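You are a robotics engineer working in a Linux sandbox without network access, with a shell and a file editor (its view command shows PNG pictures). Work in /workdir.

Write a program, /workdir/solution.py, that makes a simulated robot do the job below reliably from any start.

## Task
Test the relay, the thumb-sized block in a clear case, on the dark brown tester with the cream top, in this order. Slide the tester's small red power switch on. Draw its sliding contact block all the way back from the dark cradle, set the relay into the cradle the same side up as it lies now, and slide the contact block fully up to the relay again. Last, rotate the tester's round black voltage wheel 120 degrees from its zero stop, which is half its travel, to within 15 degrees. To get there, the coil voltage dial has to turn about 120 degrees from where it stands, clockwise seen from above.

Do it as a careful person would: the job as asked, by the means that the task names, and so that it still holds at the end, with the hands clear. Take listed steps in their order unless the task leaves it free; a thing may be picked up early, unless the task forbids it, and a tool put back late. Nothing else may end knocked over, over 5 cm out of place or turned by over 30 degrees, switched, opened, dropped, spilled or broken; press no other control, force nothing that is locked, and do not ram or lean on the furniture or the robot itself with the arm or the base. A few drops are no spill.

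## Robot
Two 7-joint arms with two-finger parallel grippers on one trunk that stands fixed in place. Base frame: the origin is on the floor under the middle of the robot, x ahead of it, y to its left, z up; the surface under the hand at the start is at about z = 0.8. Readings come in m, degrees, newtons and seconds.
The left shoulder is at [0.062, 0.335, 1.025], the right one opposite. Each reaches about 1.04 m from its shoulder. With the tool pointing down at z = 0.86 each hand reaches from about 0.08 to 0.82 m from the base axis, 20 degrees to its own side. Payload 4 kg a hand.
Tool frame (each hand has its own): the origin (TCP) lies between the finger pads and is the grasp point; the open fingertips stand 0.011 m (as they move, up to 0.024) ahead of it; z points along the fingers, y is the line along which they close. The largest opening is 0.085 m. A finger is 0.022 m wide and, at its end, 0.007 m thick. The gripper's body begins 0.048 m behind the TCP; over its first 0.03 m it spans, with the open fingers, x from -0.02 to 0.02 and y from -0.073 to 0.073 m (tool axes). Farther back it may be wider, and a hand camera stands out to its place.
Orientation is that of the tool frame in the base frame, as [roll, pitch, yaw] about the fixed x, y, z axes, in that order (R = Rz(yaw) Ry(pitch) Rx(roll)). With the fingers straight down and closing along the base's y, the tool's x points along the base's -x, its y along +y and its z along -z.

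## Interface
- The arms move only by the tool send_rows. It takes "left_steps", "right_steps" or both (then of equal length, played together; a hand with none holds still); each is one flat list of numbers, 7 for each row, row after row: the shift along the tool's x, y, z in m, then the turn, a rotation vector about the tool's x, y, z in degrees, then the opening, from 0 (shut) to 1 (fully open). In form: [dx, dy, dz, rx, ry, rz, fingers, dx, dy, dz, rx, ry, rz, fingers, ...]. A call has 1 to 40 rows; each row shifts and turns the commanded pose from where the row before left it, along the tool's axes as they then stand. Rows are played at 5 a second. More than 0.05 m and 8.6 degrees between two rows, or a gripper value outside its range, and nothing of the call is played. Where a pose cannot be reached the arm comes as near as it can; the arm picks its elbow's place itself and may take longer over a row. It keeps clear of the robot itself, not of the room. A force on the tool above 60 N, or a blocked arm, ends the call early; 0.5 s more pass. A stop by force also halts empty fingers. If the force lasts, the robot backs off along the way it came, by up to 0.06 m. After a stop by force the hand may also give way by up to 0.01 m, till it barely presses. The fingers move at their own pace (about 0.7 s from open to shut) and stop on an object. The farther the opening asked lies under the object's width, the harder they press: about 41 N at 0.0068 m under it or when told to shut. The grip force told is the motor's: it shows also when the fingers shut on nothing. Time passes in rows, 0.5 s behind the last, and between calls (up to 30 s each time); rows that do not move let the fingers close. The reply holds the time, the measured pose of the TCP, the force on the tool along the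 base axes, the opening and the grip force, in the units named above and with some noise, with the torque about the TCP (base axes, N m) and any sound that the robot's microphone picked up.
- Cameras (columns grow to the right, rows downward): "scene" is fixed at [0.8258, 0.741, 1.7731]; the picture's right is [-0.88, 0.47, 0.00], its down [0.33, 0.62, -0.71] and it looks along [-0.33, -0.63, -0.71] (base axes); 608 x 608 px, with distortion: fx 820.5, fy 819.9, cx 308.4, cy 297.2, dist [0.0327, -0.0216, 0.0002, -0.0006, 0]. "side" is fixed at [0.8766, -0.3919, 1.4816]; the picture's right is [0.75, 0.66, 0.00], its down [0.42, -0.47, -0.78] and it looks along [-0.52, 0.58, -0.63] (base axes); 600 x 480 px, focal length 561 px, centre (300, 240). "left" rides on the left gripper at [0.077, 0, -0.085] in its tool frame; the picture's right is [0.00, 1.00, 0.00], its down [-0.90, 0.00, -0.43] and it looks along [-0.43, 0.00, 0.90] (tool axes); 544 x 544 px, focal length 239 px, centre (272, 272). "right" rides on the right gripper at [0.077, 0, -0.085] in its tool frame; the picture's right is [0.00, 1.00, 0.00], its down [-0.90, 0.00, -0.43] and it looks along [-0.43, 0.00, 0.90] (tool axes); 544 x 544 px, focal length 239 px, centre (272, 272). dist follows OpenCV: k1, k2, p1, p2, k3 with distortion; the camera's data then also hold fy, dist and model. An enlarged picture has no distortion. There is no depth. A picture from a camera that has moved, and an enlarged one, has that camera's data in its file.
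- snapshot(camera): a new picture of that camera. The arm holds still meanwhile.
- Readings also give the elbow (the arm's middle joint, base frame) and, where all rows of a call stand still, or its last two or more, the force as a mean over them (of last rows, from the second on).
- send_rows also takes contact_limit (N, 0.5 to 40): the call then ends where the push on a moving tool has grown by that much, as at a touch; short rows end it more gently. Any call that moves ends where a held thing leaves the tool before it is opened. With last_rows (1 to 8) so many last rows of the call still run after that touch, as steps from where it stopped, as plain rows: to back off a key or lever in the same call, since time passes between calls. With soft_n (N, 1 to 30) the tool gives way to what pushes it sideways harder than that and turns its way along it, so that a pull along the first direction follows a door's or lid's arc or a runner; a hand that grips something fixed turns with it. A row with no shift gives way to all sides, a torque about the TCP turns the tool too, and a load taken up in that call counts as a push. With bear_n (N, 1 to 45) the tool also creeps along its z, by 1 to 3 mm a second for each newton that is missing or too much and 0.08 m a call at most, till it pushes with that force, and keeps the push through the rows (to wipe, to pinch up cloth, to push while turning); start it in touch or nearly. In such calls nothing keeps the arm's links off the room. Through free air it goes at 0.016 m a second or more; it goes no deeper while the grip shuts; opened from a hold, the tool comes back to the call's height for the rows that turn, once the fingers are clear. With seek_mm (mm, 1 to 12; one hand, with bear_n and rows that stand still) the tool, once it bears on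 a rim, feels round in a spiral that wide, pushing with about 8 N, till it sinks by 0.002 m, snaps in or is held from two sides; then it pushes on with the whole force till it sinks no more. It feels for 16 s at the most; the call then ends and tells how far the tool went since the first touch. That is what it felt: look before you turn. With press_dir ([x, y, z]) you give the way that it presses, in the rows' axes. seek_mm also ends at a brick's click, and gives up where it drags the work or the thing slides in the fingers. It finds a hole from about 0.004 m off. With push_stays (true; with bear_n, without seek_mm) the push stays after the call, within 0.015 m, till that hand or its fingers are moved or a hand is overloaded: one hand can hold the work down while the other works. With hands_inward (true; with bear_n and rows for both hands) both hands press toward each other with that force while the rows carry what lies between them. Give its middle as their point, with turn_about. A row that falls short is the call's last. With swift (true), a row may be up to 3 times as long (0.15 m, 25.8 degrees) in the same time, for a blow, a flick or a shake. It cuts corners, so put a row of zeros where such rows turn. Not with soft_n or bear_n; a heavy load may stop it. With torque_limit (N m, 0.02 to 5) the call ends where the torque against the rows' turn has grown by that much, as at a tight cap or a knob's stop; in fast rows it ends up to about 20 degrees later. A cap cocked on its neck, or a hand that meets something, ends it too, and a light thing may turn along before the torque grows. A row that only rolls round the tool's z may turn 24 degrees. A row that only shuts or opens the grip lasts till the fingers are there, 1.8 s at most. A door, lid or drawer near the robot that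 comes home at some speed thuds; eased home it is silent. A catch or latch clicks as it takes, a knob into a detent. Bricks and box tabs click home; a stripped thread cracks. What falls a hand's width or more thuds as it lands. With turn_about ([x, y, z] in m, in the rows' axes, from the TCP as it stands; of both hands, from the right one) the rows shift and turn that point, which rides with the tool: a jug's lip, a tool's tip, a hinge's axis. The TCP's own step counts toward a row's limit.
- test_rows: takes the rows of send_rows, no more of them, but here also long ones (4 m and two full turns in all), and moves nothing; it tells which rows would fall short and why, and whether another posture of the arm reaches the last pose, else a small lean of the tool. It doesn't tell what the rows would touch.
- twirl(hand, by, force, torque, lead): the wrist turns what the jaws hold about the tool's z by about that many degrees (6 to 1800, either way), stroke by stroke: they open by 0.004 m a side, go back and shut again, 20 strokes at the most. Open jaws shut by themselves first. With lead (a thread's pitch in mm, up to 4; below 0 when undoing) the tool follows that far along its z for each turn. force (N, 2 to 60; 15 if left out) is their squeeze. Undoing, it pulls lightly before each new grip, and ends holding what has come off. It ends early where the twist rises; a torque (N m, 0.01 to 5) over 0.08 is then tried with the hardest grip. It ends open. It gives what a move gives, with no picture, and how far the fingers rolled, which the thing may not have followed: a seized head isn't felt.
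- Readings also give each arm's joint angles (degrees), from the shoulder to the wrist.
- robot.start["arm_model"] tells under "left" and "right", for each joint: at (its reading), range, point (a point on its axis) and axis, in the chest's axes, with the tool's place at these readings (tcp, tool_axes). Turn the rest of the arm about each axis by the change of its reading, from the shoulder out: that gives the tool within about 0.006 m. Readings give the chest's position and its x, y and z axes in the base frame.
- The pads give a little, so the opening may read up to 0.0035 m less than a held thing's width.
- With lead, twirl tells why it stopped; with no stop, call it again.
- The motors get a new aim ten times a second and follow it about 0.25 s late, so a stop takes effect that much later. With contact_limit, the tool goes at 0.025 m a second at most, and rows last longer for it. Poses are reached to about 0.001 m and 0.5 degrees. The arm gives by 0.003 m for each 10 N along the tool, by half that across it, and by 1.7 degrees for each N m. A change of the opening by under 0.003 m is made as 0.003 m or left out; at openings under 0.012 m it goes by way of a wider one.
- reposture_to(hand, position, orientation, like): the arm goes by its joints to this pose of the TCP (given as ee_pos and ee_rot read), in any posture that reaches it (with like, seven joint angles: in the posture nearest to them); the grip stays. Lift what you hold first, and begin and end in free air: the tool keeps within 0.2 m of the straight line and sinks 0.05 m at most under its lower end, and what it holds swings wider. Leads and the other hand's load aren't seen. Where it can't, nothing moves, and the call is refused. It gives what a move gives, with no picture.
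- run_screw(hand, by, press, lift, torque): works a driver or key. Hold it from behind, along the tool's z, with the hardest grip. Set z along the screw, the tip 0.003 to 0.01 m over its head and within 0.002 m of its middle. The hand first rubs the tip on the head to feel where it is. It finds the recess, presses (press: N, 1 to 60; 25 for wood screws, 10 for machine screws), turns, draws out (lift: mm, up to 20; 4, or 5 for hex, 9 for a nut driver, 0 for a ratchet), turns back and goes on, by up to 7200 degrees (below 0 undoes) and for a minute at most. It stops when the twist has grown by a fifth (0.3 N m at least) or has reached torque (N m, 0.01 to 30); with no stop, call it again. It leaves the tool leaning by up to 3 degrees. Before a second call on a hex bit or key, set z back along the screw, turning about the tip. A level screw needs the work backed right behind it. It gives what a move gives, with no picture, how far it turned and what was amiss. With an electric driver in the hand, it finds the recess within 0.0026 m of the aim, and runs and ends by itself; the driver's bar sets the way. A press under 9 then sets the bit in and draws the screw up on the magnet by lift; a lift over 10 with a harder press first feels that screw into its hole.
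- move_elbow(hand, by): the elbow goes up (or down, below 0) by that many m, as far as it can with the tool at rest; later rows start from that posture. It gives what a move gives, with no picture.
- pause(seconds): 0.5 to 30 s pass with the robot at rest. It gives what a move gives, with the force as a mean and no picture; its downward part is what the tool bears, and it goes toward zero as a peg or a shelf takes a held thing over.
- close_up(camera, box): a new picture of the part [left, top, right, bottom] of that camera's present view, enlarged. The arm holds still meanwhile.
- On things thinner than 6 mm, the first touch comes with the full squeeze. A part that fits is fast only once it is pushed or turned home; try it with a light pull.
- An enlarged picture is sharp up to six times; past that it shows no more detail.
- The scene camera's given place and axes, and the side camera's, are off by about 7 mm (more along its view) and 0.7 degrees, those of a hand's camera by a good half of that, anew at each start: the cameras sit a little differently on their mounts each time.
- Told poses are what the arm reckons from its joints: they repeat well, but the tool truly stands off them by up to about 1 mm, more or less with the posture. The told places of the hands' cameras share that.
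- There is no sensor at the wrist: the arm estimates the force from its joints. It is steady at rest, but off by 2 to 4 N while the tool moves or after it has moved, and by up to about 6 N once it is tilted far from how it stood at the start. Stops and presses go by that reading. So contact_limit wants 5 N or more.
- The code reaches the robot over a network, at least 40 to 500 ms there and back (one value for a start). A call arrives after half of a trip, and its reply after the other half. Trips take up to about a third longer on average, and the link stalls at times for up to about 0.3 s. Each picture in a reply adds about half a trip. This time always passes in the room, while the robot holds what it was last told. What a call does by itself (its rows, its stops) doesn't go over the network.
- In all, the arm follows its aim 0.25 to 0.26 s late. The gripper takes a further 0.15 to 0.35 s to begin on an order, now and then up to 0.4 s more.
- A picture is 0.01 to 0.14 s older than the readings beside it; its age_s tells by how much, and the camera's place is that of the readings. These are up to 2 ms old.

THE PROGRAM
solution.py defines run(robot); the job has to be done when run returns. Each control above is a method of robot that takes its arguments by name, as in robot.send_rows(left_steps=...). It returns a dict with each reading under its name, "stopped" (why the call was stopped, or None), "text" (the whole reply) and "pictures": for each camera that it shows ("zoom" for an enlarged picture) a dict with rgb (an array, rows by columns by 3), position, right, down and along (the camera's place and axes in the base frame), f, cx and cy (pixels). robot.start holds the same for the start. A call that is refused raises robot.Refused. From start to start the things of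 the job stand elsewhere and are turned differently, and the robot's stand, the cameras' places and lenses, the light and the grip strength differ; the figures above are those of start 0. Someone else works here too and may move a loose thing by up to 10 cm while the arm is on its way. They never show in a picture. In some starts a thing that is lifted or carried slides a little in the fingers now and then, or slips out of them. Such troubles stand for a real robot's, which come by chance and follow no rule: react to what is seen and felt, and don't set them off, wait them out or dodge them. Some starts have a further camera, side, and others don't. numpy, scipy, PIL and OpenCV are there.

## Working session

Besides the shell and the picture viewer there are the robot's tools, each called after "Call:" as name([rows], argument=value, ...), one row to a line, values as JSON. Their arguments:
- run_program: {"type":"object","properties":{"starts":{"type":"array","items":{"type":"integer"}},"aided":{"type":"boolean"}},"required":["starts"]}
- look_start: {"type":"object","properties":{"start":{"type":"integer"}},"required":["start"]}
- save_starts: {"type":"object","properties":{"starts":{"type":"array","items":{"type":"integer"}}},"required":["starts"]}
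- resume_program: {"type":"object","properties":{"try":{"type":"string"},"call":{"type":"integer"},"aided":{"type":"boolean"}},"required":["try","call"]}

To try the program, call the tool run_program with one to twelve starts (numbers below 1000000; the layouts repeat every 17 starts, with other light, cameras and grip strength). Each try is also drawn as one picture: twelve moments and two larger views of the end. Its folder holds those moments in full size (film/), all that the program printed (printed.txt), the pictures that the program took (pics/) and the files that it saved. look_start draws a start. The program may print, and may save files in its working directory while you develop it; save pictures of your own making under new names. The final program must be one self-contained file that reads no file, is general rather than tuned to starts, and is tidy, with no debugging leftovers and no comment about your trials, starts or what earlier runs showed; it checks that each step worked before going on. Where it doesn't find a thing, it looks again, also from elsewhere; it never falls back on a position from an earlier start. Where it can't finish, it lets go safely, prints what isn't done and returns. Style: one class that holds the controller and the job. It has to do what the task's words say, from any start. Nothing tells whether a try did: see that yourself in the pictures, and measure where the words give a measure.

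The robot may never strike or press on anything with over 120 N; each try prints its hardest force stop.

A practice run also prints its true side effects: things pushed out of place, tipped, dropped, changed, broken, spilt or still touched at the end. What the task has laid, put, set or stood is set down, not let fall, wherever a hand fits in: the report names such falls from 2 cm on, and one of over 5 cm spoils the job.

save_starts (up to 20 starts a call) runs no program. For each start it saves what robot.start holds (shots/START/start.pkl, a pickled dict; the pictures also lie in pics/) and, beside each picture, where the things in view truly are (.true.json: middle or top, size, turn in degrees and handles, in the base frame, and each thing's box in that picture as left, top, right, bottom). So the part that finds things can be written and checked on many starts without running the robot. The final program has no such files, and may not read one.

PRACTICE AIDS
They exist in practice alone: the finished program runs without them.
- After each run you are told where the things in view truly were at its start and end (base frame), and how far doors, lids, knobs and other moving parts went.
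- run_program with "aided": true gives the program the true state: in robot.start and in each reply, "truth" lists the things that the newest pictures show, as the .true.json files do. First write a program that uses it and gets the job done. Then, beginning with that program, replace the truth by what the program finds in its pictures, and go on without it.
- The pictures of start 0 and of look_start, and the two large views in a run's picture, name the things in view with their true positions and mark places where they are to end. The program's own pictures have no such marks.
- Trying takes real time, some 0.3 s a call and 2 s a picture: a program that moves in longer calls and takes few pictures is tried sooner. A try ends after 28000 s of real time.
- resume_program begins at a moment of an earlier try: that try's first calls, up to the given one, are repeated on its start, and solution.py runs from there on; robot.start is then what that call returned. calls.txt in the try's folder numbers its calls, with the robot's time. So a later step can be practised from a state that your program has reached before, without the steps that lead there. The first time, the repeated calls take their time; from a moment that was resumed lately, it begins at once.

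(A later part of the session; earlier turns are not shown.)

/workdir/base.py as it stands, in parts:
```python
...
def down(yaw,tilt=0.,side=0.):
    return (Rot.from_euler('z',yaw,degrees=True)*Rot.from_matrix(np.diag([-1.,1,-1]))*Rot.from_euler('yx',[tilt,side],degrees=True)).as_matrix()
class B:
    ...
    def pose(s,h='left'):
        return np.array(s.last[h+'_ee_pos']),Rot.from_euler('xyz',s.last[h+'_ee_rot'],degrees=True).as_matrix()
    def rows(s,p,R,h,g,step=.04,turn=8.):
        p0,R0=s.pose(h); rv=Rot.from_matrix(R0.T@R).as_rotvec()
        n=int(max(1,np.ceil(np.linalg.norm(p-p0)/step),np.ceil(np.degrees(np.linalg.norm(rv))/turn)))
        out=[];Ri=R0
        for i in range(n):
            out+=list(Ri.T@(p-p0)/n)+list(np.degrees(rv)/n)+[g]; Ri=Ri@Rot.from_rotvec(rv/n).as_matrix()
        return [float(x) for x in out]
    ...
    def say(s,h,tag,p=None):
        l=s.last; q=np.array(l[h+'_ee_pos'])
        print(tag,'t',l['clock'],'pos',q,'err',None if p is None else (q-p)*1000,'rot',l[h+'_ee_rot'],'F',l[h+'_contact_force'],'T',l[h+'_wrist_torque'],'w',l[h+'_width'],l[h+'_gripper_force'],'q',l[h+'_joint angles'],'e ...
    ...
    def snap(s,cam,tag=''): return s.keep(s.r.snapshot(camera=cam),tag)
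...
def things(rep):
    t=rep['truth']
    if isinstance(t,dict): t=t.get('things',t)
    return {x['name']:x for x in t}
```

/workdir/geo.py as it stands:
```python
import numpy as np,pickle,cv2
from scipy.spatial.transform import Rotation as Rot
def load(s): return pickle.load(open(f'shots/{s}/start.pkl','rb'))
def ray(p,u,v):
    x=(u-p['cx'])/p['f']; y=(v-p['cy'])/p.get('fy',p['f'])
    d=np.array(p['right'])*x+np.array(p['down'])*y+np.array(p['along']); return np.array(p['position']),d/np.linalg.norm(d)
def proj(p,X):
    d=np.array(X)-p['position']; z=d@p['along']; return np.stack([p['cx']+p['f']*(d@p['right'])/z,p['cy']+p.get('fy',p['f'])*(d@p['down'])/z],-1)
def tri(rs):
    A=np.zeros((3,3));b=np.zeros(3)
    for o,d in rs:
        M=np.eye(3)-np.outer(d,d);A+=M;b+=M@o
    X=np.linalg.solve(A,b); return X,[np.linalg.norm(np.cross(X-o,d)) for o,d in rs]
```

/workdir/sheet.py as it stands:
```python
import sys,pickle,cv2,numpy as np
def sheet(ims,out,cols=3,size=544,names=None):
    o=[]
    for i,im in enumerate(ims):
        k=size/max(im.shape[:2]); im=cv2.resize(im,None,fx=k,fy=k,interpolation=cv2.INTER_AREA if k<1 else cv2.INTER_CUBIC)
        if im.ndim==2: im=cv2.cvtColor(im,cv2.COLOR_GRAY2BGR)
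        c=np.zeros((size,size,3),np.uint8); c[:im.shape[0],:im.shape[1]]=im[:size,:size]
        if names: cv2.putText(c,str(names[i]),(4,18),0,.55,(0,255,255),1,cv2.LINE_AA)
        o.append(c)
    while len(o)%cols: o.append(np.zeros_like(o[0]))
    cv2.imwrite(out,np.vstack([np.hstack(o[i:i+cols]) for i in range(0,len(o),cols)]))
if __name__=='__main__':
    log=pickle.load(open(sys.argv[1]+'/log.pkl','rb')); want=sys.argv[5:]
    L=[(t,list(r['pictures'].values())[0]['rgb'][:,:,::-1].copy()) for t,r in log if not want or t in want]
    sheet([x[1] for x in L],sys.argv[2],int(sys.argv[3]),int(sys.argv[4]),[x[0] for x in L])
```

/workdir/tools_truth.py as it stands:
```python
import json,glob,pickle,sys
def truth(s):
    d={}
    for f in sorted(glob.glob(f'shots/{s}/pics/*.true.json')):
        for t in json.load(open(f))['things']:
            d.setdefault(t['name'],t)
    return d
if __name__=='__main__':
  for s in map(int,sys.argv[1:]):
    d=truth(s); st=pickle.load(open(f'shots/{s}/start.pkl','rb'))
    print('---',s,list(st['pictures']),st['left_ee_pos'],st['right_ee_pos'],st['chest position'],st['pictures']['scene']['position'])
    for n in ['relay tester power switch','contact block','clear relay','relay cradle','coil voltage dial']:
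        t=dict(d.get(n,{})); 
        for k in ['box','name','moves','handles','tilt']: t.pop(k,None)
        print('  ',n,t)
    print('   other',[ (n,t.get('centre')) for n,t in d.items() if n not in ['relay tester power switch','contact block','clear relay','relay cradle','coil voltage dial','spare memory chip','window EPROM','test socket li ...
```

```bash
cd /workdir; grep -v "^view" runs/004_start1/printed.txt | head -56 | sed -E "s/ q \[.*//; s/'clear relay[^)]*\), //; s/'coil voltage[^)]*\)//; s/, None, None//g; s/relay tester power //; s/'sprung[^)]*\)//; s/rot \[[^]]*\]//; s/T \[[^]]*\]//" | cut -c1-200; python3 tools_truth.py 18 1 20 3 1000 14| grep -E "^---|clear relay|cradle"
```

```text
shut t 26.5 pos [0.5944 0.0803 0.9004] err [ 0.4  0.3 -0.6]  F [-0.2, 1.0, 1.7]  w 0.0 20.4
near t 27.4 pos [0.5939 0.0802 0.8697] err [-0.1  0.2  0.7]  F [0.5, 2.0, 0.3]  w 0.0 19.7
touch t 30.4 pos [0.5939 0.0801 0.8616] err [-0.1  0.1  8.6]  F [0.5, 0.3, 1.2]  w 0.0 20.4
rest t 31.5 pos [0.594  0.08   0.8616] err None  F [0.8, 0.0, 0.7]  w 0.0 20.7
up t 32.7 pos [0.5938 0.0797 0.9009] err [-0.2 -0.3 -0.1]  F [0.8, -0.2, 1.6]  w 0.02 0.0
over switch t 33.7 pos [0.5639 0.0885 0.8952] err [-0.1  0.5  0.2]  F [1.4, 1.8, 0.5]  w 0.02 0.1
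round switch t 34.9 pos [0.5638 0.0873 0.8665] err [-0.2 -0.7 -0.5]  F [0.1, 0.4, 0.4]  w 0.02 0.1
   TRUTH sw0 {'switch': (0.0, [0.564, 0.088, 0.845]), 'contact block': (0.0195, [0.617, 0.128, 0.855]), , 'relay tester': (None, [0.594, 0.08, 0.822], -90.0, 0), }
sw 4 t 36.0 pos [0.5643 0.0845 0.867 ] err [0.3 0.5 0. ]  F [-0.5, 1.3, 0.5]  w 0.02 0.1
   TRUTH sw {'switch': (0.0, [0.564, 0.088, 0.845]), 'contact block': (0.0195, [0.617, 0.128, 0.855]), , 'relay tester': (None, [0.594, 0.08, 0.822], -90.0, 0), }
sw 6 t 37.1 pos [0.5642 0.0823 0.8673] err [0.2 0.3 0.3]  F [0.7, 1.7, 0.0]  w 0.02 0.0
   TRUTH sw {'switch': (0.0, [0.564, 0.088, 0.845]), 'contact block': (0.0195, [0.617, 0.128, 0.855]), , 'relay tester': (None, [0.594, 0.08, 0.822], -90.0, 0), }
sw 8 t 38.2 pos [0.5639 0.0795 0.8674] err [-0.1 -0.5  0.4]  F [0.0, 1.7, -0.7]  w 0.02 1.0
   TRUTH sw {'switch': (0.0026, [0.564, 0.085, 0.845]), 'contact block': (0.0195, [0.617, 0.128, 0.855]), , 'relay tester': (None, [0.594, 0.08, 0.822], -90.0, 0), }
sw 10 t 39.1 pos [0.5635 0.0779 0.8664] err [-0.5 -0.1 -0.6]  F [0.3, 0.5, 0.7]  w 0.02 0.2
   TRUTH sw {'switch': (0.0047, [0.564, 0.083, 0.845]), 'contact block': (0.0195, [0.617, 0.128, 0.855]), , 'relay tester': (None, [0.594, 0.08, 0.822], -90.0, 0), }
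sw 12 t 40.3 pos [0.5644 0.0763 0.8667] err [ 0.4  0.3 -0.3]  F [0.9, 1.5, -0.1]  w 0.02 0.1
   TRUTH sw {'switch': (0.0061, [0.564, 0.082, 0.845]), 'contact block': (0.0195, [0.617, 0.128, 0.855]), , 'relay tester': (None, [0.594, 0.08, 0.822], -90.0, 0), }
sw 14 t 41.4 pos [0.5644 0.0737 0.867 ] err [ 0.4 -0.3  0. ]  F [0.9, 1.4, 0.2]  w 0.02 0.2
   TRUTH sw {'switch': (0.0086, [0.564, 0.079, 0.845]), 'contact block': (0.0195, [0.617, 0.128, 0.855]), , 'relay tester': (None, [0.594, 0.08, 0.822], -90.0, 0), }
sw 16 t 42.3 pos [0.5632 0.072  0.8671] err [-0.8  0.   0.1]  F [0.9, 0.4, -1.1]  w 0.02 0.0
   TRUTH sw {'switch': (0.0119, [0.564, 0.076, 0.845]), 'contact block': (0.0195, [0.617, 0.128, 0.855]), , 'relay tester': (None, [0.594, 0.08, 0.822], -90.0, 0), }
sw 18 t 43.4 pos [0.5644 0.0703 0.8672] err [0.4 0.3 0.2]  F [0.3, 0.9, 0.4]  w 0.02 0.0
   TRUTH sw {'switch': (0.012, [0.564, 0.076, 0.845]), 'contact block': (0.0195, [0.617, 0.128, 0.855]), , 'relay tester': (None, [0.594, 0.08, 0.822], -90.0, 0), }
back t 44.4 pos [0.5635 0.0759 0.867 ] err [-0.5 -0.1  0. ]  F [-0.9, 0.1, -0.1]  w 0.02 0.1
up t 45.5 pos [0.5639 0.0757 0.9149] err [-0.1 -0.3 -0.1]  F [1.3, -0.3, -0.7]  w 0.02 0.1
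   TRUTH sw up {'switch': (0.012, [0.564, 0.076, 0.845]), 'contact block': (0.0195, [0.617, 0.128, 0.855]), , , 'relay tester': (None, [0.594, 0.08, 0.822], -90.0, 0)}
over block t 48.6 pos [0.6188 0.1284 0.9213] err [ 0.8  0.4 -0.7]  F [0.4, 0.0, 0.1]  w 0.02 0.2
round block t 49.8 pos [0.6182 0.1281 0.8923] err [0.2 0.1 0.3]  F [0.4, 1.1, 1.5]  w 0.02 0.1
   TRUTH bl0 {'switch': (0.012, [0.564, 0.076, 0.845]), 'contact block': (0.0195, [0.617, 0.128, 0.855]), , , 'relay tester': (None, [0.594, 0.08, 0.822], -90.0, 0)}
bl 6 t 51.1 pos [0.6232 0.128  0.8921] err [-0.8  0.   0.1]  F [-0.8, -0.1, 0.2]  w 0.02 0.0
   TRUTH bl {'switch': (0.012, [0.564, 0.076, 0.845]), 'contact block': (0.0195, [0.617, 0.128, 0.855]), , , 'relay tester': (None, [0.594, 0.08, 0.822], -90.0, 0)}
bl 8 t 52.3 pos [0.6263 0.1276 0.8925] err [ 0.3 -0.4  0.5]  F [-2.1, 0.8, 0.9]  w 0.0205 1.6
   TRUTH bl {'switch': (0.012, [0.564, 0.076, 0.845]), 'contact block': (0.017, [0.619, 0.128, 0.855]), , , 'relay tester': (None, [0.594, 0.08, 0.822], -90.0, 0)}
bl 10 t 53.2 pos [0.6276 0.1277 0.8921] err [-0.4 -0.3  0.1]  F [-0.9, -0.3, 2.7]  w 0.0205 0.9
   TRUTH bl {'switch': (0.012, [0.564, 0.076, 0.845]), 'contact block': (0.0158, [0.62, 0.128, 0.855]), , , 'relay tester': (None, [0.594, 0.08, 0.822], -90.0, 0)}
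bl 14 t 54.5 pos [0.6321 0.129  0.8915] err [ 0.1  1.  -0.5]  F [-0.8, 1.3, 0.5]  w 0.0205 0.9
   TRUTH bl {'switch': (0.012, [0.564, 0.076, 0.845]), 'contact block': (0.0111, [0.625, 0.128, 0.855]), , , 'relay tester': (None, [0.594, 0.08, 0.822], -90.0, 0)}
bl 18 t 55.9 pos [0.6362 0.1273 0.8926] err [ 0.2 -0.7  0.6]  F [-1.0, 0.2, -0.1]  w 0.0205 0.7
   TRUTH bl {'switch': (0.012, [0.564, 0.076, 0.845]), 'contact block': (0.0069, [0.629, 0.128, 0.855]), , , 'relay tester': (None, [0.594, 0.08, 0.822], -90.0, 0)}
bl 22 t 57.0 pos [0.6401 0.1286 0.8922] err [0.1 0.6 0.2]  F [0.2, -0.7, -0.4]  w 0.02 0.5
   TRUTH bl {'switch': (0.012, [0.564, 0.076, 0.845]), 'contact block': (0.0031, [0.633, 0.128, 0.855]), , , 'relay tester': (None, [0.594, 0.08, 0.822], -90.0, 0)}
bl 24 t 58.1 pos [0.6415 0.1282 0.8915] err [-0.5  0.2 -0.5]  F [-1.7, 1.0, -0.6]  w 0.02 0.7
   TRUTH bl {'switch': (0.012, [0.564, 0.076, 0.845]), 'contact block': (0.0015, [0.635, 0.128, 0.855]), , , 'relay tester': (None, [0.594, 0.08, 0.822], -90.0, 0)}
bl 26 t 59.3 pos [0.6436 0.1281 0.8914] err [-0.4  0.1 -0.6]  F [-2.7, 2.2, 0.4]  w 0.0205 1.6
   TRUTH bl {'switch': (0.012, [0.564, 0.076, 0.845]), 'contact block': (-0.0, [0.636, 0.128, 0.855]), , , 'relay tester': (None, [0.594, 0.08, 0.822], -90.0, 0)}
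bl 27 t 60.2 pos [0.6439 0.1281 0.8913] err [-1.1  0.1 -0.7]  F [-4.5, 2.2, -0.1]  w 0.0208 1.9
   TRUTH bl {'switch': (0.012, [0.564, 0.076, 0.845]), 'contact block': (-0.0, [0.636, 0.128, 0.855]), , , 'relay tester': (None, [0.594, 0.08, 0.822], -90.0, 0)}
bl 28 t 61.3 pos [0.6449 0.1277 0.8919] err [-1.1 -0.3 -0.1]  F [-7.7, 2.2, -0.5]  w 0.0213 3.1
   TRUTH bl {'switch': (0.012, [0.565, 0.076, 0.845]), 'contact block': (-0.0, [0.637, 0.128, 0.855]), , , 'relay tester': (None, [0.595, 0.08, 0.822], -90.0, 0)}
back t 62.3 pos [0.6405 0.128  0.893 ] err [3. 0. 1.]  F [-0.2, 1.3, 0.7]  w 0.02 0.1
up t 63.0 pos [0.6374 0.128  0.9324] err [-0.1  0.   0.4]  F [-0.5, -0.3, -0.4]  w 0.02 0.0
   TRUTH bl up {'switch': (0.012, [0.565, 0.076, 0.845]), 'contact block': (-0.0, [0.637, 0.128, 0.855]), , , 'relay tester': (None, [0.595, 0.08, 0.822], -90.0, 0)}
to relay t 68.6 pos [0.4192 0.0995 0.9004] err [-0.8 -0.5  0.4]  F [1.0, 0.4, -1.0]  w 0.0853 0.0
elbow t 71.6 pos [0.4196 0.0997 0.8995] err None  F [-0.6, 1.6, 0.5]  w 0.0853 0.1
clock: 71.6
--- 18 ['scene', 'right', 'left', 'side'] [0.344, 0.1522, 1.1638] [0.5133, -0.1784, 1.0762] [-0.0, 0.0002, 1.0246] [0.9001 0.7544 1.613 ]
   clear relay {'centre': [0.294, 0.049, 0.81], 'size': [0.026, 0.04, 0.021], 'yaw': 170.0, 'foot_top_z': [0.8, 0.821]}
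   relay cradle {'top': [0.588, 0.128, 0.841], 'size': [0.031, 0.046], 'yaw': -90.0}
--- 1 ['scene', 'right', 'left', 'side'] [0.3902, 0.2432, 1.1622] [0.5178, -0.1658, 1.0761] [0.0, -0.0001, 1.0249] [0.8444 0.7477 1.7058]
   clear relay {'centre': [0.294, 0.049, 0.81], 'size': [0.026, 0.04, 0.021], 'yaw': 170.0, 'foot_top_z': [0.8, 0.821]}
   relay cradle {'top': [0.588, 0.128, 0.841], 'size': [0.031, 0.046], 'yaw': -90.0}
--- 20 ['scene', 'right', 'left', 'side'] [0.3337, 0.1734, 1.1862] [0.4496, -0.0964, 1.0761] [-0.0002, 0.0001, 1.0247] [ 1.1269 -0.0479  1.4334]
   clear relay {'centre': [0.514, -0.176, 0.81], 'size': [0.026, 0.04, 0.021], 'yaw': 10.0, 'foot_top_z': [0.8, 0.821]}
   relay cradle {'top': [0.608, 0.153, 0.841], 'size': [0.031, 0.046], 'yaw': -45.0}
--- 3 ['scene', 'right', 'left', 'side'] [0.4066, 0.2145, 1.1554] [0.3577, -0.1157, 1.1739] [0.0001, -0.0002, 1.0248] [ 1.0103 -0.1929  1.5046]
   clear relay {'centre': [0.514, -0.176, 0.81], 'size': [0.026, 0.04, 0.021], 'yaw': 10.0, 'foot_top_z': [0.8, 0.821]}
   relay cradle {'top': [0.608, 0.153, 0.841], 'size': [0.031, 0.046], 'yaw': -45.0}
--- 1000 ['scene', 'right', 'left', 'side'] [0.455, 0.2981, 1.1264] [0.3651, -0.0898, 1.0754] [-0.0001, -0.0001, 1.0248] [ 0.8403 -0.1436  1.5942]
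   clear relay {'centre': [0.266, -0.009, 0.81], 'size': [0.026, 0.04, 0.021], 'yaw': -54.0, 'foot_top_z': [0.8, 0.821]}
   relay cradle {'top': [0.588, 0.128, 0.841], 'size': [0.031, 0.046], 'yaw': -90.0}
--- 14 ['scene', 'right', 'left', 'side'] [0.4062, 0.215, 1.1118] [0.3668, -0.0829, 1.0758] [0.0001, -0.0001, 1.0248] [ 0.824  -0.2228  1.5739]
   clear relay {'centre': [0.266, -0.009, 0.81], 'size': [0.026, 0.04, 0.021], 'yaw': -54.0, 'foot_top_z': [0.8, 0.821]}
   relay cradle {'top': [0.588, 0.128, 0.841], 'size': [0.031, 0.046], 'yaw': -90.0}
```

```bash
cd /workdir; cat > lampstarts.py <<'E'
from geo import *
from tools_truth import truth
import os
np.set_printoptions(precision=3,suppress=True)
def frame(s):
    c=truth(s)['relay cradle']; a=np.radians(c['yaw']+90)
    R=np.array([[np.cos(a),-np.sin(a),0],[np.sin(a),np.cos(a),0],[0,0,1]]); return R,np.array([c['top'][0],c['top'][1],0])
if __name__=='__main__':
  for s in sorted(map(int,os.listdir('shots')),key=lambda s:(s%17,s)):
    R,t=frame(s); L=R@[-.151,-.262,1.285]+t; st=load(s); d=np.array(st['right_ee_pos'])-L; e=np.array(st['right_elbow'])-L
    print(s,s%17,'side' in st['pictures'],'R',d,'%.3f'%np.hypot(*d[:2]),'el',e,'L',np.array(st['left_ee_pos'])-L,'q',st['right_joint angles'][4:],st['left_joint angles'][2:7:2])
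E
python3 lampstarts.py
```

```text
0 0 True R [-0.132  0.009 -0.172] 0.132 el [-0.375 -0.191  0.157] L [-0.164  0.327 -0.094] q [3.3, 86.2, 141.8] [-3.9, -0.1, 152.8]
17 0 True R [-0.14  -0.011 -0.103] 0.140 el [-0.398 -0.184  0.159] L [-0.082  0.353 -0.171] q [0.0, 98.6, 147.4] [-43.7, 7.0, 154.7]
1 1 True R [ 0.081 -0.032 -0.209] 0.087 el [-0.074 -0.292  0.016] L [-0.047  0.377 -0.123] q [52.3, 104.7, 121.4] [-30.7, 2.6, 162.6]
18 1 True R [ 0.076 -0.044 -0.209] 0.088 el [-0.173 -0.236  0.106] L [-0.093  0.286 -0.121] q [22.3, 88.6, 143.6] [-20.2, 1.3, 146.7]
2 2 True R [ 0.062 -0.081 -0.168] 0.102 el [-0.2   -0.254  0.117] L [-0.019  0.326 -0.156] q [21.1, 93.9, 147.7] [-33.8, 6.6, 152.3]
19 2 True R [ 0.136 -0.028 -0.145] 0.139 el [-0.136 -0.161  0.083] L [-0.028  0.345 -0.183] q [13.4, 104.8, 155.0] [-22.5, 3.5, 157.6]
3 3 True R [-0.329  0.023 -0.111] 0.330 el [-0.575 -0.168  0.157] L [-0.28   0.354 -0.13 ] q [0.9, 97.6, 143.5] [-27.6, 4.0, 157.4]
20 3 True R [-0.237  0.043 -0.209] 0.241 el [-0.476 -0.159  0.132] L [-0.353  0.312 -0.099] q [9.1, 84.2, 141.2] [1.0, 0.0, 150.5]
4 4 True R [ 0.079 -0.037 -0.209] 0.087 el [-0.175 -0.222  0.108] L [-0.045  0.374 -0.159] q [19.8, 88.2, 145.1] [78.1, 27.9, 132.0]
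21 4 True R [-0.071  0.045 -0.209] 0.084 el [-0.298 -0.167  0.152] L [-0.051  0.384 -0.13 ] q [3.6, 80.5, 138.1] [77.1, 25.2, 136.0]
50001 4 True R [ 0.167 -0.033 -0.209] 0.170 el [-0.106 -0.184  0.062] L [-0.049  0.382 -0.095] q [21.1, 96.7, 152.1] [78.5, 24.5, 137.7]
5 5 True R [ 0.137 -0.025 -0.209] 0.139 el [-0.124 -0.2    0.076] L [-0.055  0.39  -0.123] q [23.1, 94.0, 147.3] [-29.2, 1.7, 165.4]
22 5 True R [ 0.131 -0.025 -0.209] 0.133 el [-0.137 -0.189  0.086] L [-0.017  0.321 -0.142] q [18.1, 92.3, 150.1] [-38.2, 8.1, 150.4]
6 6 True R [ 0.074 -0.048 -0.157] 0.089 el [-0.194 -0.21   0.118] L [-0.021  0.329 -0.145] q [15.4, 95.8, 150.3] [-24.8, 4.4, 154.9]
23 6 True R [ 0.074 -0.051 -0.176] 0.090 el [-0.188 -0.225  0.115] L [-0.038  0.363 -0.125] q [18.6, 93.0, 147.6] [-26.0, 3.0, 160.3]
7 7 True R [ 0.149 -0.052 -0.209] 0.158 el [-0.117 -0.217  0.07 ] L [-0.039  0.366 -0.109] q [25.9, 95.1, 149.2] [-25.5, 2.9, 160.8]
24 7 True R [ 0.07  -0.06  -0.188] 0.093 el [-0.186 -0.243  0.112] L [-0.028  0.345 -0.169] q [21.4, 91.3, 145.8] [-50.1, 9.4, 151.2]
8 8 True R [ 0.083 -0.023 -0.209] 0.086 el [-0.231 -0.014  0.09 ] L [-0.101  0.303 -0.092] q [151.5, -92.4, 2.6] [-4.5, 0.1, 149.9]
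25 8 True R [ 0.074 -0.051 -0.209] 0.090 el [-0.177 -0.242  0.107] L [-0.04   0.366 -0.171] q [22.4, 88.4, 143.8] [-51.0, 7.1, 156.1]
9 9 True R [ 0.132 -0.076 -0.184] 0.153 el [-0.127 -0.253  0.11 ] L [ 0.006  0.324 -0.15 ] q [17.1, 92.5, 146.9] [80.4, 25.3, 135.4]
26 9 True R [ 0.147 -0.016 -0.209] 0.148 el [-0.102 -0.208  0.094] L [ 0.017  0.304 -0.138] q [15.7, 91.0, 143.6] [-27.7, 3.6, 158.5]
10 10 True R [ 0.099 -0.007 -0.209] 0.099 el [-0.149 -0.201  0.09 ] L [-0.036  0.312 -0.107] q [15.8, 91.6, 143.0] [-74.8, 16.8, 145.6]
27 10 True R [ 0.089 -0.053 -0.172] 0.104 el [-0.17  -0.229  0.106] L [ 0.01   0.394 -0.182] q [15.1, 95.4, 147.1] [-40.9, 9.0, 167.8]
777777 10 True R [ 0.088 -0.055 -0.209] 0.104 el [-0.162 -0.246  0.101] L [-0.031  0.301 -0.16 ] q [19.0, 89.5, 143.7] [-64.3, 13.5, 147.7]
11 11 True R [-0.137 -0.003 -0.079] 0.137 el [-0.388 -0.178  0.158] L [-0.016  0.403 -0.188] q [0.2, 103.2, 146.4] [-53.7, 17.3, 155.1]
28 11 True R [-0.132  0.009 -0.124] 0.133 el [-0.387 -0.174  0.158] L [-0.138  0.274 -0.124] q [-0.1, 95.0, 145.6] [-14.3, 1.2, 145.5]
12 12 True R [ 0.073 -0.053 -0.209] 0.090 el [-0.181 -0.238  0.11 ] L [-0.018  0.323 -0.148] q [21.1, 87.9, 145.0] [-33.7, 6.7, 151.8]
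29 12 True R [ 0.085 -0.02  -0.209] 0.087 el [-0.23  -0.013  0.09 ] L [-0.039  0.364 -0.164] q [151.4, -92.5, 2.2] [-64.7, 11.5, 151.1]
13 13 True R [ 0.168 -0.029 -0.209] 0.171 el [-0.107 -0.177  0.062] L [-0.103  0.308 -0.109] q [19.5, 96.7, 152.8] [-11.2, 0.2, 150.3]
30 13 True R [ 0.076 -0.047 -0.172] 0.089 el [-0.187 -0.219  0.115] L [-0.011  0.307 -0.154] q [17.9, 93.6, 147.9] [-43.8, 10.9, 146.2]
14 14 True R [-0.07   0.051 -0.209] 0.087 el [-0.294 -0.164  0.151] L [-0.031  0.349 -0.173] q [3.8, 80.7, 137.4] [-51.6, 9.4, 151.7]
31 14 True R [ 0.117 -0.03  -0.209] 0.121 el [-0.148 -0.203  0.093] L [ 0.014  0.437 -0.166] q [19.5, 90.9, 148.1] [-54.5, 14.0, 162.0]
1000 14 True R [-0.072  0.044 -0.21 ] 0.084 el [-0.298 -0.168  0.152] L [ 0.018  0.432 -0.159] q [3.7, 80.4, 138.0] [81.0, 38.1, 136.9]
15 15 True R [ 0.175 -0.037 -0.209] 0.179 el [-0.1   -0.183  0.056] L [-0.042  0.368 -0.178] q [21.4, 97.7, 153.2] [-20.2, 2.0, 162.0]
32 15 True R [ 0.067 -0.069 -0.209] 0.096 el [-0.187 -0.254  0.111] L [-0.016  0.319 -0.146] q [22.5, 87.7, 145.0] [-55.3, 13.9, 144.3]
16 16 True R [-0.087 -0.005 -0.209] 0.087 el [-0.327 -0.202  0.158] L [-0.117  0.332 -0.092] q [4.4, 79.4, 141.9] [-2.9, -0.1, 153.5]
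33 16 True R [-0.071  0.048 -0.18 ] 0.085 el [-0.301 -0.166  0.152] L [-0.052  0.385 -0.108] q [3.2, 85.8, 138.3] [-10.7, 0.7, 165.7]
```

```bash
cd /workdir; python3 -c "
from geo import *
np.set_printoptions(precision=4,suppress=True)
log=pickle.load(open('runs/004_start1/log.pkl','rb'))
for t,r in log[:24]:
    p=list(r['pictures'].values())[0]
    if 'left_ee_pos' not in r: print(t,[k for k in r],p['position'],p['f'],p['age_s']); continue
    R=Rot.from_euler('xyz',r['left_ee_rot'],degrees=True).as_matrix()
    print(t,r['left_ee_pos'],p['position'],R.T@(p['position']-np.array(r['left_ee_pos'])),R.T@p['along'],R.T@p['right'],p['f'])
"; grep "^view" runs/004_start1/printed.txt | cut -c1-150
```

```text
v0 ['stopped', 'text', 'taken', 'truth', 'pictures'] [0.5773 0.0795 1.0463] 238.9 0.041
v0z ['stopped', 'text', '2.09 times; it has an f, cx and cy of its own', 'truth', 'pictures'] [0.5773 0.0795 1.0463] 499.9 0.037
v0cr ['stopped', 'text', '4.50 times; it has an f, cx and cy of its own', 'truth', 'pictures'] [0.5773 0.0795 1.0463] 1074.1 0.043
v1 ['stopped', 'text', 'taken', 'truth', 'pictures'] [0.4935 0.079  0.9937] 238.9 0.02
v1z ['stopped', 'text', '1.94 times; it has an f, cx and cy of its own', 'truth', 'pictures'] [0.4935 0.079  0.9937] 464.2 0.05
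v1cr ['stopped', 'text', '4.25 times; it has an f, cx and cy of its own', 'truth', 'pictures'] [0.4935 0.079  0.9937] 1015.4 0.046
v2 ['stopped', 'text', 'taken', 'truth', 'pictures'] [0.5936 0.0323 1.0455] 238.9 0.049
v2z ['stopped', 'text', '2.23 times; it has an f, cx and cy of its own', 'truth', 'pictures'] [0.5936 0.0323 1.0455] 532.7 0.021
v2cr ['stopped', 'text', '5.18 times; it has an f, cx and cy of its own', 'truth', 'pictures'] [0.5936 0.0323 1.0455] 1237.8 0.051
v3 ['stopped', 'text', 'taken', 'truth', 'pictures'] [0.6405 0.0801 1.0454] 238.9 0.03
v3z ['stopped', 'text', '2.22 times; it has an f, cx and cy of its own', 'truth', 'pictures'] [0.6405 0.0801 1.0454] 530.5 0.036
v3cr ['stopped', 'text', '4.57 times; it has an f, cx and cy of its own', 'truth', 'pictures'] [0.6405 0.08   1.0454] 1092.2 0.042
v4 ['stopped', 'text', 'taken', 'truth', 'pictures'] [0.6942 0.0788 0.9944] 238.9 0.039
v4z ['stopped', 'text', '1.94 times; it has an f, cx and cy of its own', 'truth', 'pictures'] [0.6942 0.0788 0.9945] 464.2 0.045
v4cr ['stopped', 'text', '3.94 times; it has an f, cx and cy of its own', 'truth', 'pictures'] [0.6942 0.0788 0.9945] 941.8 0.041
v5 ['stopped', 'text', 'taken', 'truth', 'pictures'] [0.6847 0.0409 0.9925] 238.9 0.021
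v5z ['stopped', 'text', '1.92 times; it has an f, cx and cy of its own', 'truth', 'pictures'] [0.6847 0.0409 0.9926] 457.6 0.027
v5cr ['stopped', 'text', '4.19 times; it has an f, cx and cy of its own', 'truth', 'pictures'] [0.6847 0.0409 0.9926] 999.8 0.033
sw0 ['stopped', 'text', 'taken', 'truth', 'pictures'] [0.4878 0.0865 0.9511] 238.9 0.022
sw ['stopped', 'text', 'taken', 'truth', 'pictures'] [0.4879 0.0836 0.9517] 238.9 0.037
sw ['stopped', 'text', 'taken', 'truth', 'pictures'] [0.4871 0.0824 0.9516] 238.9 0.018
sw ['stopped', 'text', 'taken', 'truth', 'pictures'] [0.4874 0.0782 0.9516] 238.9 0.033
sw ['stopped', 'text', 'taken', 'truth', 'pictures'] [0.4865 0.0771 0.9505] 238.9 0.048
sw ['stopped', 'text', 'taken', 'truth', 'pictures'] [0.4884 0.0753 0.9515] 238.9 0.039
view t 2.6 pos [0.6535 0.0794 0.9614] err [-0.5 -0.6  0.4] rot [180.0, -0.2, 179.9] F [-1.3, 2.3, -1.9] T [-0.2, -0.22, -0.07] w 0.0853 0.0 q [14.8, 5
view t 5.4 pos [0.5943 0.0802 0.9395] err [ 0.3  0.2 -1.5] rot [179.9, 20.0, -179.8] F [2.1, -0.3, 0.0] T [0.17, 0.17, -0.05] w 0.0853 0.1 q [14.4, 34
view t 10.0 pos [0.5937 0.1098 0.9612] err [-0.3 -0.2  0.2] rot [179.9, 0.2, -90.1] F [-1.6, 1.5, 1.1] T [-0.14, -0.3, -0.08] w 0.0853 0.1 q [17.0, 41
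view t 14.4 pos [0.5642 0.0798 0.9616] err [ 0.2 -0.2  0.6] rot [179.6, -0.2, 0.3] F [-1.3, 0.0, -1.5] T [0.12, -0.21, -0.1] w 0.0853 0.0 q [30.8, 37.
view t 17.4 pos [0.5942 0.0797 0.9416] err [ 0.2 -0.3  0.6] rot [-179.9, 19.9, -0.1] F [1.0, -0.4, -1.3] T [0.15, 0.21, -0.11] w 0.0853 0.0 q [22.5, 6
view t 20.4 pos [0.5923 0.0807 0.941 ] err [-1.7  0.7  0. ] rot [-179.2, 20.7, -22.2] F [-0.3, 2.2, 0.8] T [-0.13, -0.15, 0.15] w 0.0853 0.0 q [24.8, 
view t 66.3 pos [0.6543 0.0798 0.9613] err [ 0.3 -0.2  0.3] rot [-179.8, -0.1, 179.9] F [-0.6, 0.5, -0.3] T [0.04, -0.19, -0.06] w 0.0853 0.0 q [13.8,
```

```bash
cd /workdir; grep "^view" runs/004_start1/printed.txt | sed -n 4,6p | cut -c150-; python3 sheet.py runs/004_start1 v/a.png 3 544 v1z v3z v4z v2cr v3cr opencr
```

```text
.9, 9.0, 68.1, -6.0, 74.1, -22.3] el [0.285, 0.2021, 1.356] None []
62.2, 6.0, 25.5, -12.3, 111.0, -21.2] el [0.406, 0.1919, 1.2201] None []
 66.0, -1.0, 17.7, 0.7, 116.9, -2.8] el [0.4109, 0.1741, 1.196] None []
```

View /workdir/v/a.png

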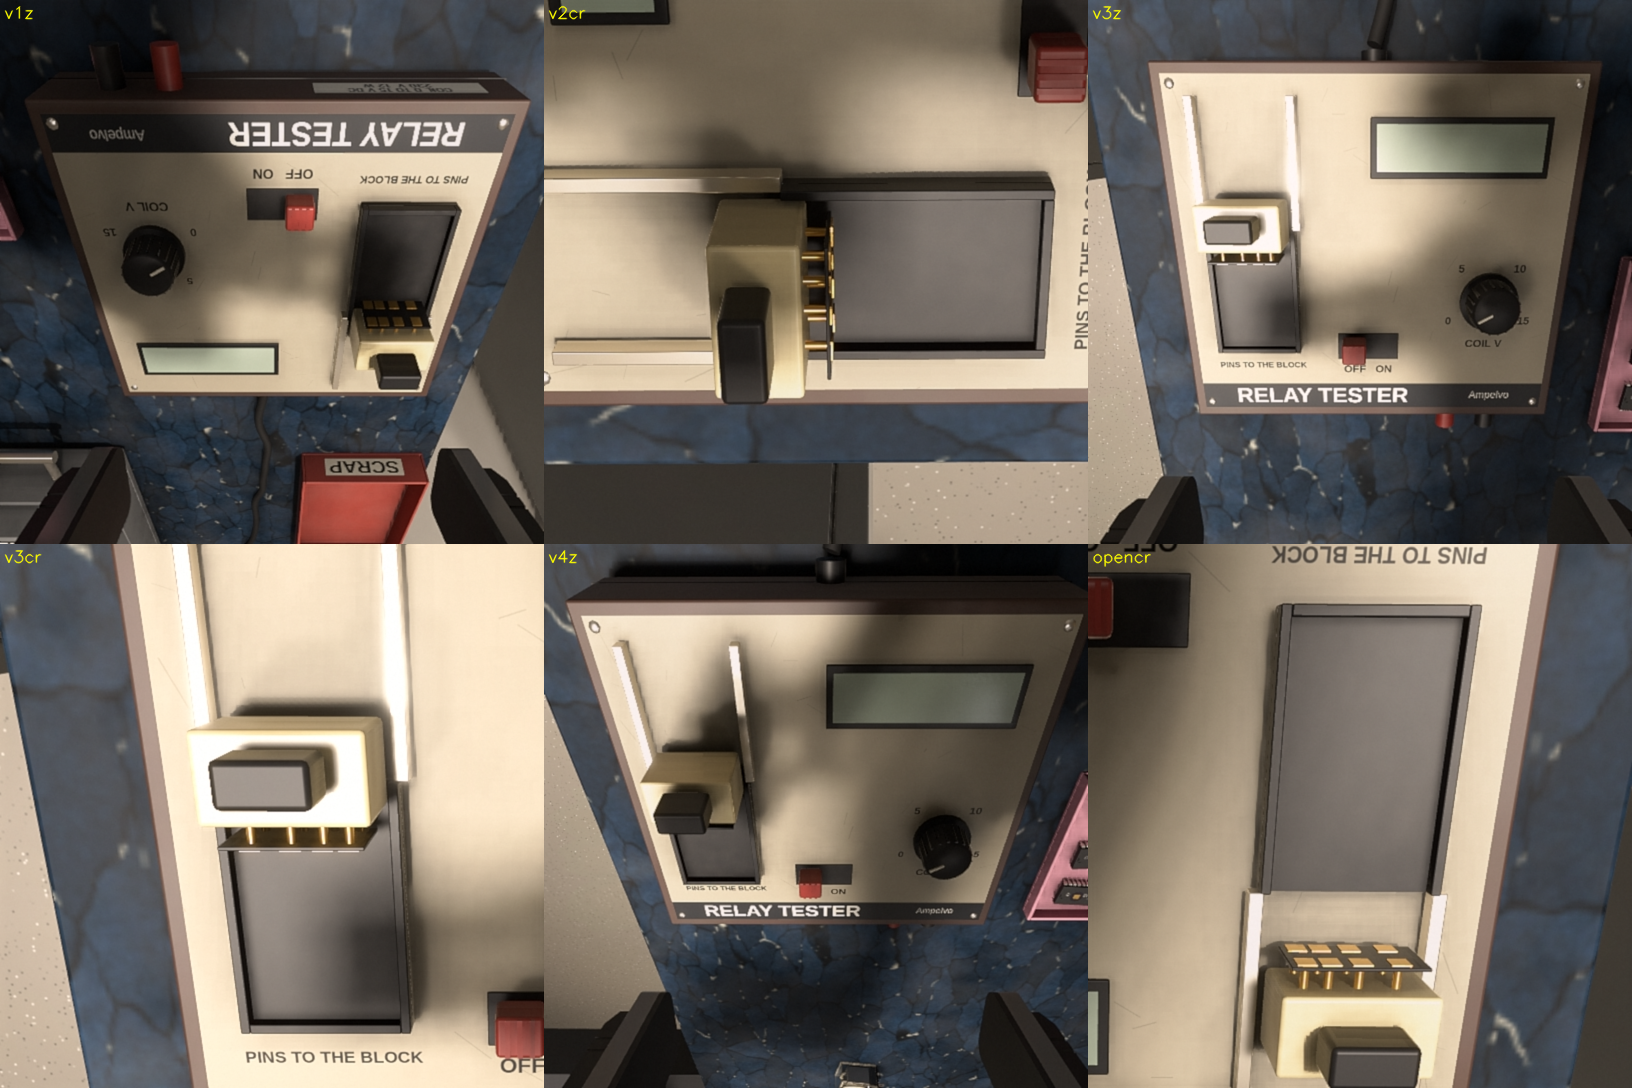

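```bash
cd /workdir; cat > fitpanel.py <<'E'
from geo import *
from scipy.optimize import least_squares
from scipy.ndimage import map_coordinates,gaussian_filter1d
np.set_printoptions(precision=5,suppress=True,linewidth=200)
log=dict((t,list(r['pictures'].values())[0]) for t,r in pickle.load(open('runs/004_start1/log.pkl','rb')))
def corr(p,m):
    C=np.stack([p['right'],p['down'],p['along']],1); U,_,V=np.linalg.svd(C); C=U@V
    q=dict(p); q['position']=p['position']+C@m[:3]; C=C@Rot.from_rotvec(m[3:]).as_matrix(); q['right'],q['down'],q['along']=C.T; return q
def rect(p,c,half,z,res,yaw=0):
    g=np.arange(-half,half,res); Y,X=np.meshgrid(g,g); a=np.radians(yaw)
    P=np.stack([c[0]+X*np.cos(a)-Y*np.sin(a),c[1]+X*np.sin(a)+Y*np.cos(a),X*0+z],-1); uv=proj(p,P).astype(np.float32)
    return cv2.remap(p['rgb'],uv[...,0]-.5,uv[...,1]-.5,cv2.INTER_LINEAR)
def edges(x):
    x0,x1,y0,y1=x[6:10]; z=x[10]; o=[]
    for a,b,n in [((x0,y0),(x0,y1),(1,0)),((x1,y0),(x1,.015+.08),(-1,0)),((x0,y0),(x1,y0),(0,1)),((x0,y1),(x1,y1),(0,-1))]:
        t=np.linspace(.06,.94,30)[:,None]; P=np.array(a)*(1-t)+np.array(b)*t
        o.append(np.c_[P,np.full(30,z),np.tile(n,(30,1)),np.zeros(30)])
    return np.vstack(o)
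x=np.r_[np.zeros(6),.594-.047,.594+.061,.08-.071,.08+.071,.838]
names=['v0z','v1z','v2z','v3z','v4z','v5z']
if __name__=='__main__':
  for reach in [.007,.004,.002,.001,.001]:
    E=edges(x); obs=[]
    for n in names:
        p=corr(log[n],x[:6]); s=np.linspace(-reach,reach,41); uv=proj(p,E[:,None,:3]+E[:,None,3:]*s[None,:,None])
        g=cv2.GaussianBlur(p['rgb'][...,1].astype(np.float32),(0,0),.7); v=map_coordinates(g,[uv[...,1]-.5,uv[...,0]-.5],order=3)
        d=np.gradient(v,axis=1); k=d.argmax(1); obs.append(uv[np.arange(len(E)),k])
    def res(x):
        E=edges(x); o=[]
        for n,uv in zip(names,obs):
            p=corr(log[n],x[:6]); D=np.outer((uv[:,0]-p['cx'])/p['f'],p['right'])+np.outer((uv[:,1]-p['cy'])/p['f'],p['down'])+p['along']
            P=p['position']+D*((x[10]-p['position'][2])/D[:,2])[:,None]; o.append(((P-E[:,:3])*E[:,3:]).sum(1))
        return np.concatenate(o)*1000
    r=least_squares(res,x,loss='cauchy',f_scale=max(.15,reach*100),x_scale=.001); x=r.x; print(x[:3]*1000,np.degrees(x[3:6]),x[6:],np.median(abs(r.fun)))
  print(np.median(r.fun.reshape(6,4,30),2)); np.save('x.npy',x); print('size',x[7]-x[6],x[9]-x[8])
  im=rect(corr(log['v0z'],x[:6]),(.594,.08),.08,x[10],.000125)[:,:,::-1].copy()
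  for k in range(0,1280,80):
      im[k,::4]=(0,255,0); im[::4,k]=(0,255,0); cv2.putText(im,str(k//8-80),(k+2,12),0,.45,(0,255,255)); cv2.putText(im,str(k//8-80),(2,k+12),0,.45,(0,255,255))
  cv2.imwrite('v/a.png',im)
E
python3 fitpanel.py
```

```text
[ -2.45776   0.75117 -10.37907] [ 0.12705 -0.16581  0.1386 ] [0.54595 0.66571 0.00227 0.15395 0.83903] 0.18221469101703525
[ -2.72515   0.75439 -11.74681] [ 0.06078 -0.10333  0.15044] [0.5456  0.6662  0.00174 0.15448 0.83887] 0.08936894557437514
[ -2.5247    0.61526 -11.13485] [ 0.06778 -0.14718  0.14711] [0.54578 0.66599 0.00195 0.15424 0.83878] 0.08055526923855805
[ -2.38326   0.52348 -10.99381] [ 0.06065 -0.17568  0.13185] [0.5458  0.66598 0.00197 0.1542  0.8387 ] 0.08516957976507965
[ -2.38784   0.51201 -10.99989] [ 0.05714 -0.17537  0.13519] [0.5458  0.66598 0.00197 0.1542  0.8387 ] 0.09691812254586374
[[-0.0435  -0.00303 -0.19847  0.04764]
 [-0.15075 -0.00278  0.19987 -0.302  ]
 [ 0.1515  -0.15065  0.04964 -0.05171]
 [ 0.09987  0.04929 -0.05213  0.09655]
 [ 0.14973 -0.00059 -0.00219  0.04774]
 [-0.50028  0.34623  0.0483  -0.05113]]
size 0.12018357512537281 0.15222845767238086
```

View /workdir/v/a.png

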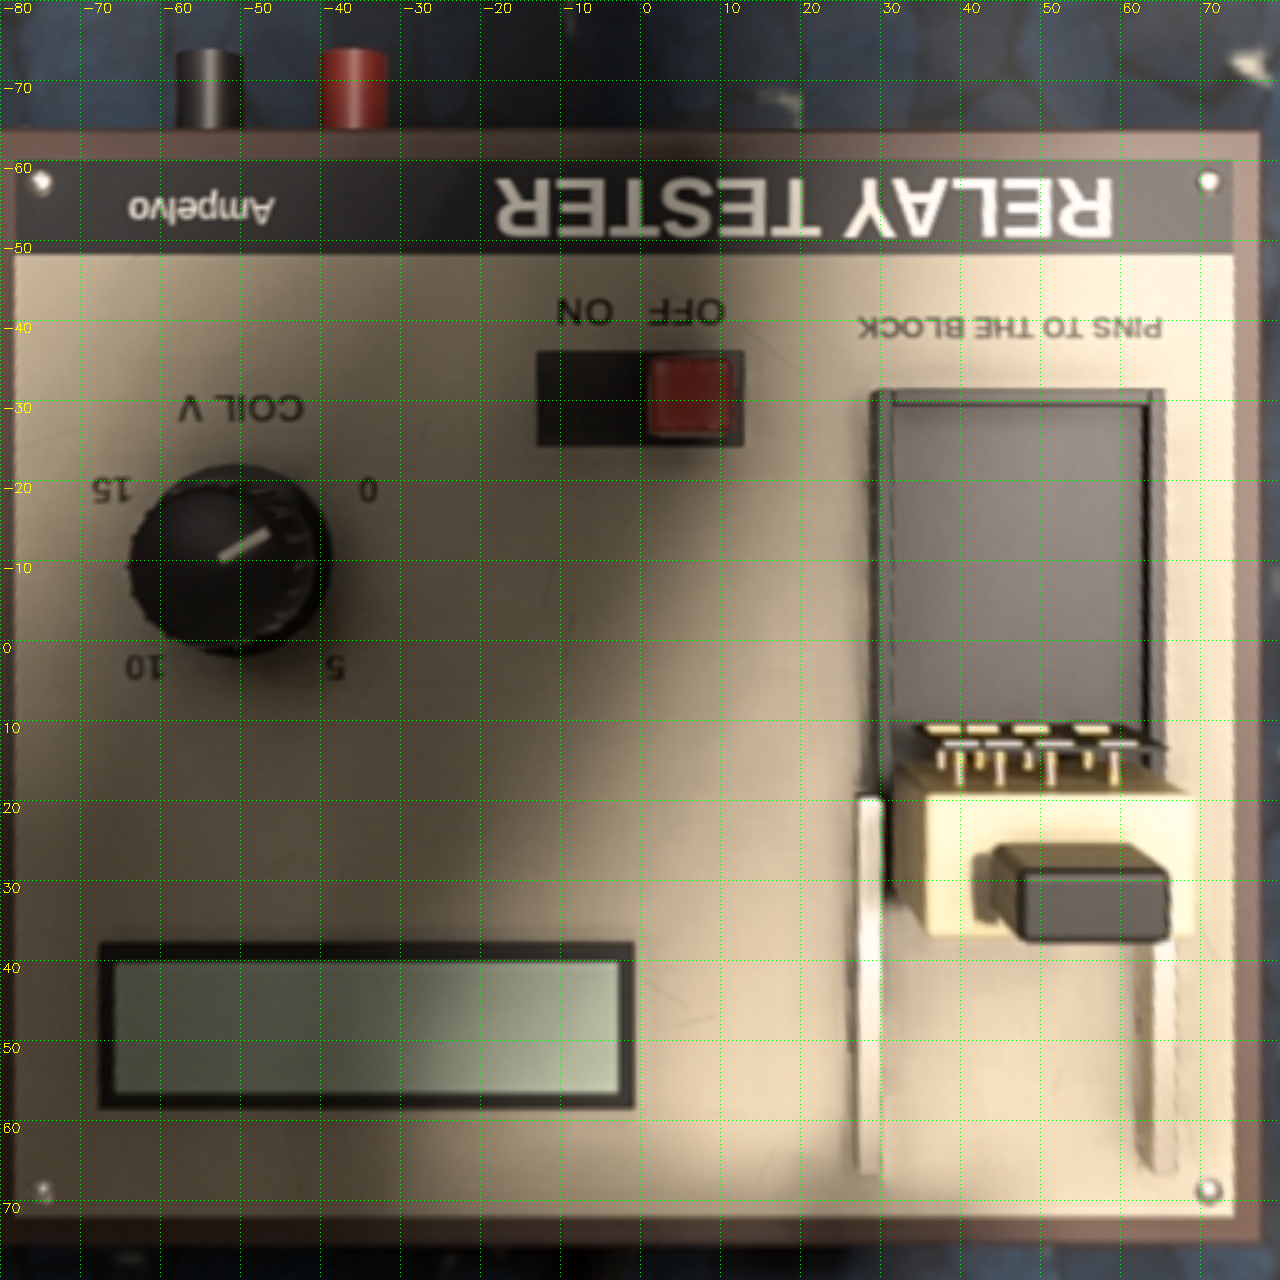

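```bash
cd /workdir; cat > base2.py <<'E'
class B2(B):
    def __init__(s,robot):
        B.__init__(s,robot); s.aim={h:s.pose(h) for h in('left','right')}; s.ang={h:np.zeros(3) for h in s.aim}
    def to(s,p=None,yaw=None,tilt=0,side=0,h='left',g=None,step=.04,turn=8.,tag='',rest=1,**k):
        p0,R0=s.aim[h]; p=p0 if p is None else np.array(p,float); a0=s.ang[h]; a=np.array([a0[0] if yaw is None else yaw,tilt,side],float)
        if g is not None: s.grip[h]=g
        n=int(max(1,np.ceil(np.linalg.norm(p-p0)/step),np.ceil(np.linalg.norm(a-a0)/turn))); rows=[]; pp,RR=p0,R0
        for i in range(1,n+1):
            q=p0+(p-p0)*i/n; R=down(*(a0+(a-a0)*i/n)); rows+=list(RR.T@(q-pp))+list(Rot.from_matrix(RR.T@R).as_rotvec(degrees=True))+[s.grip[h]]; pp,RR=q,R
        rows+=[0,0,0,0,0,0,s.grip[h]]*rest; rows=[float(x) for x in rows]
        for i in range(0,len(rows),280):
            s.last=s.r.send_rows(**{h+'_steps':rows[i:i+280]},**k)
            if s.last['stopped']: break
        s.aim[h]=(pp,RR); s.ang[h]=a
        if s.last['stopped'] or np.linalg.norm(s.pose(h)[0]-pp)>.004: s.aim[h]=s.pose(h); print('RESYNC',s.last['text'][:200])
        if tag: s.say(h,tag,p)
        return s.last
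E
cat > e3.py <<'E'
def run(robot):
    b=B2(robot); T=things(robot.start)
    cr=np.array(T['relay cradle']['top']); mid=cr+[.006,-.048,0]
    def cmp(tag):
        p,R=b.pose(); c=b.snap('left',tag)['pictures']['left']; pa,Ra=b.aim['left']
        C=np.stack([c['right'],c['down'],c['along']],1); N=np.array([[0,1,0],[-.9025,0,-.4307],[-.4307,0,.9025]]).T
        print('   ',tag,'ee-aim',(p-pa)*1000,Rot.from_matrix(Ra.T@R).as_rotvec(degrees=True).round(2),'cam',1000*(R.T@(c['position']-p)-[.077,0,-.085]),Rot.from_matrix(R.T@C@N.T).as_rotvec(degrees=True).round(2))
    for d,yaw,tilt in [((.06,0,.12),0,0),((.06,0.002,.12),0,0),((.06,0.004,.12),0,0),((0,0,.10),0,-20),((0,.03,.12),90,0),((-.03,0,.12),180,0)]:
        b.to(mid+d,yaw,tilt,rest=0); cmp('a')
        b.last=robot.pause(seconds=.5); cmp('b')
        b.last=robot.pause(seconds=1.5); cmp('c')
    b.to([.42,.2,1.0],90,tag='back')
    p=b.pose('right')[0]
    b.to(p+[.03,-.03,0],h='right',step=.01,tag='R1'); b.to([p[0],-.3,1.08],h='right',tag='R2'); b.to([.3,-.42,1.1],h='right',tag='R3')
    b.snap('side','side'); b.snap('scene','scene')
    for i,(p,yaw) in enumerate([((.43,.08,1.15),-90),((.27,0,1.15),-40),((.6,.05,1.15),-120)]):
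        if i==0: b.to([.43,.15,1.05],90,tag='pre')
        b.to(p,yaw+180,75,tag='lampview'); b.snap('left',f'lamp{i}')
E
cat base.py base2.py e3.py > solution.py
```

```text
(no output)
```

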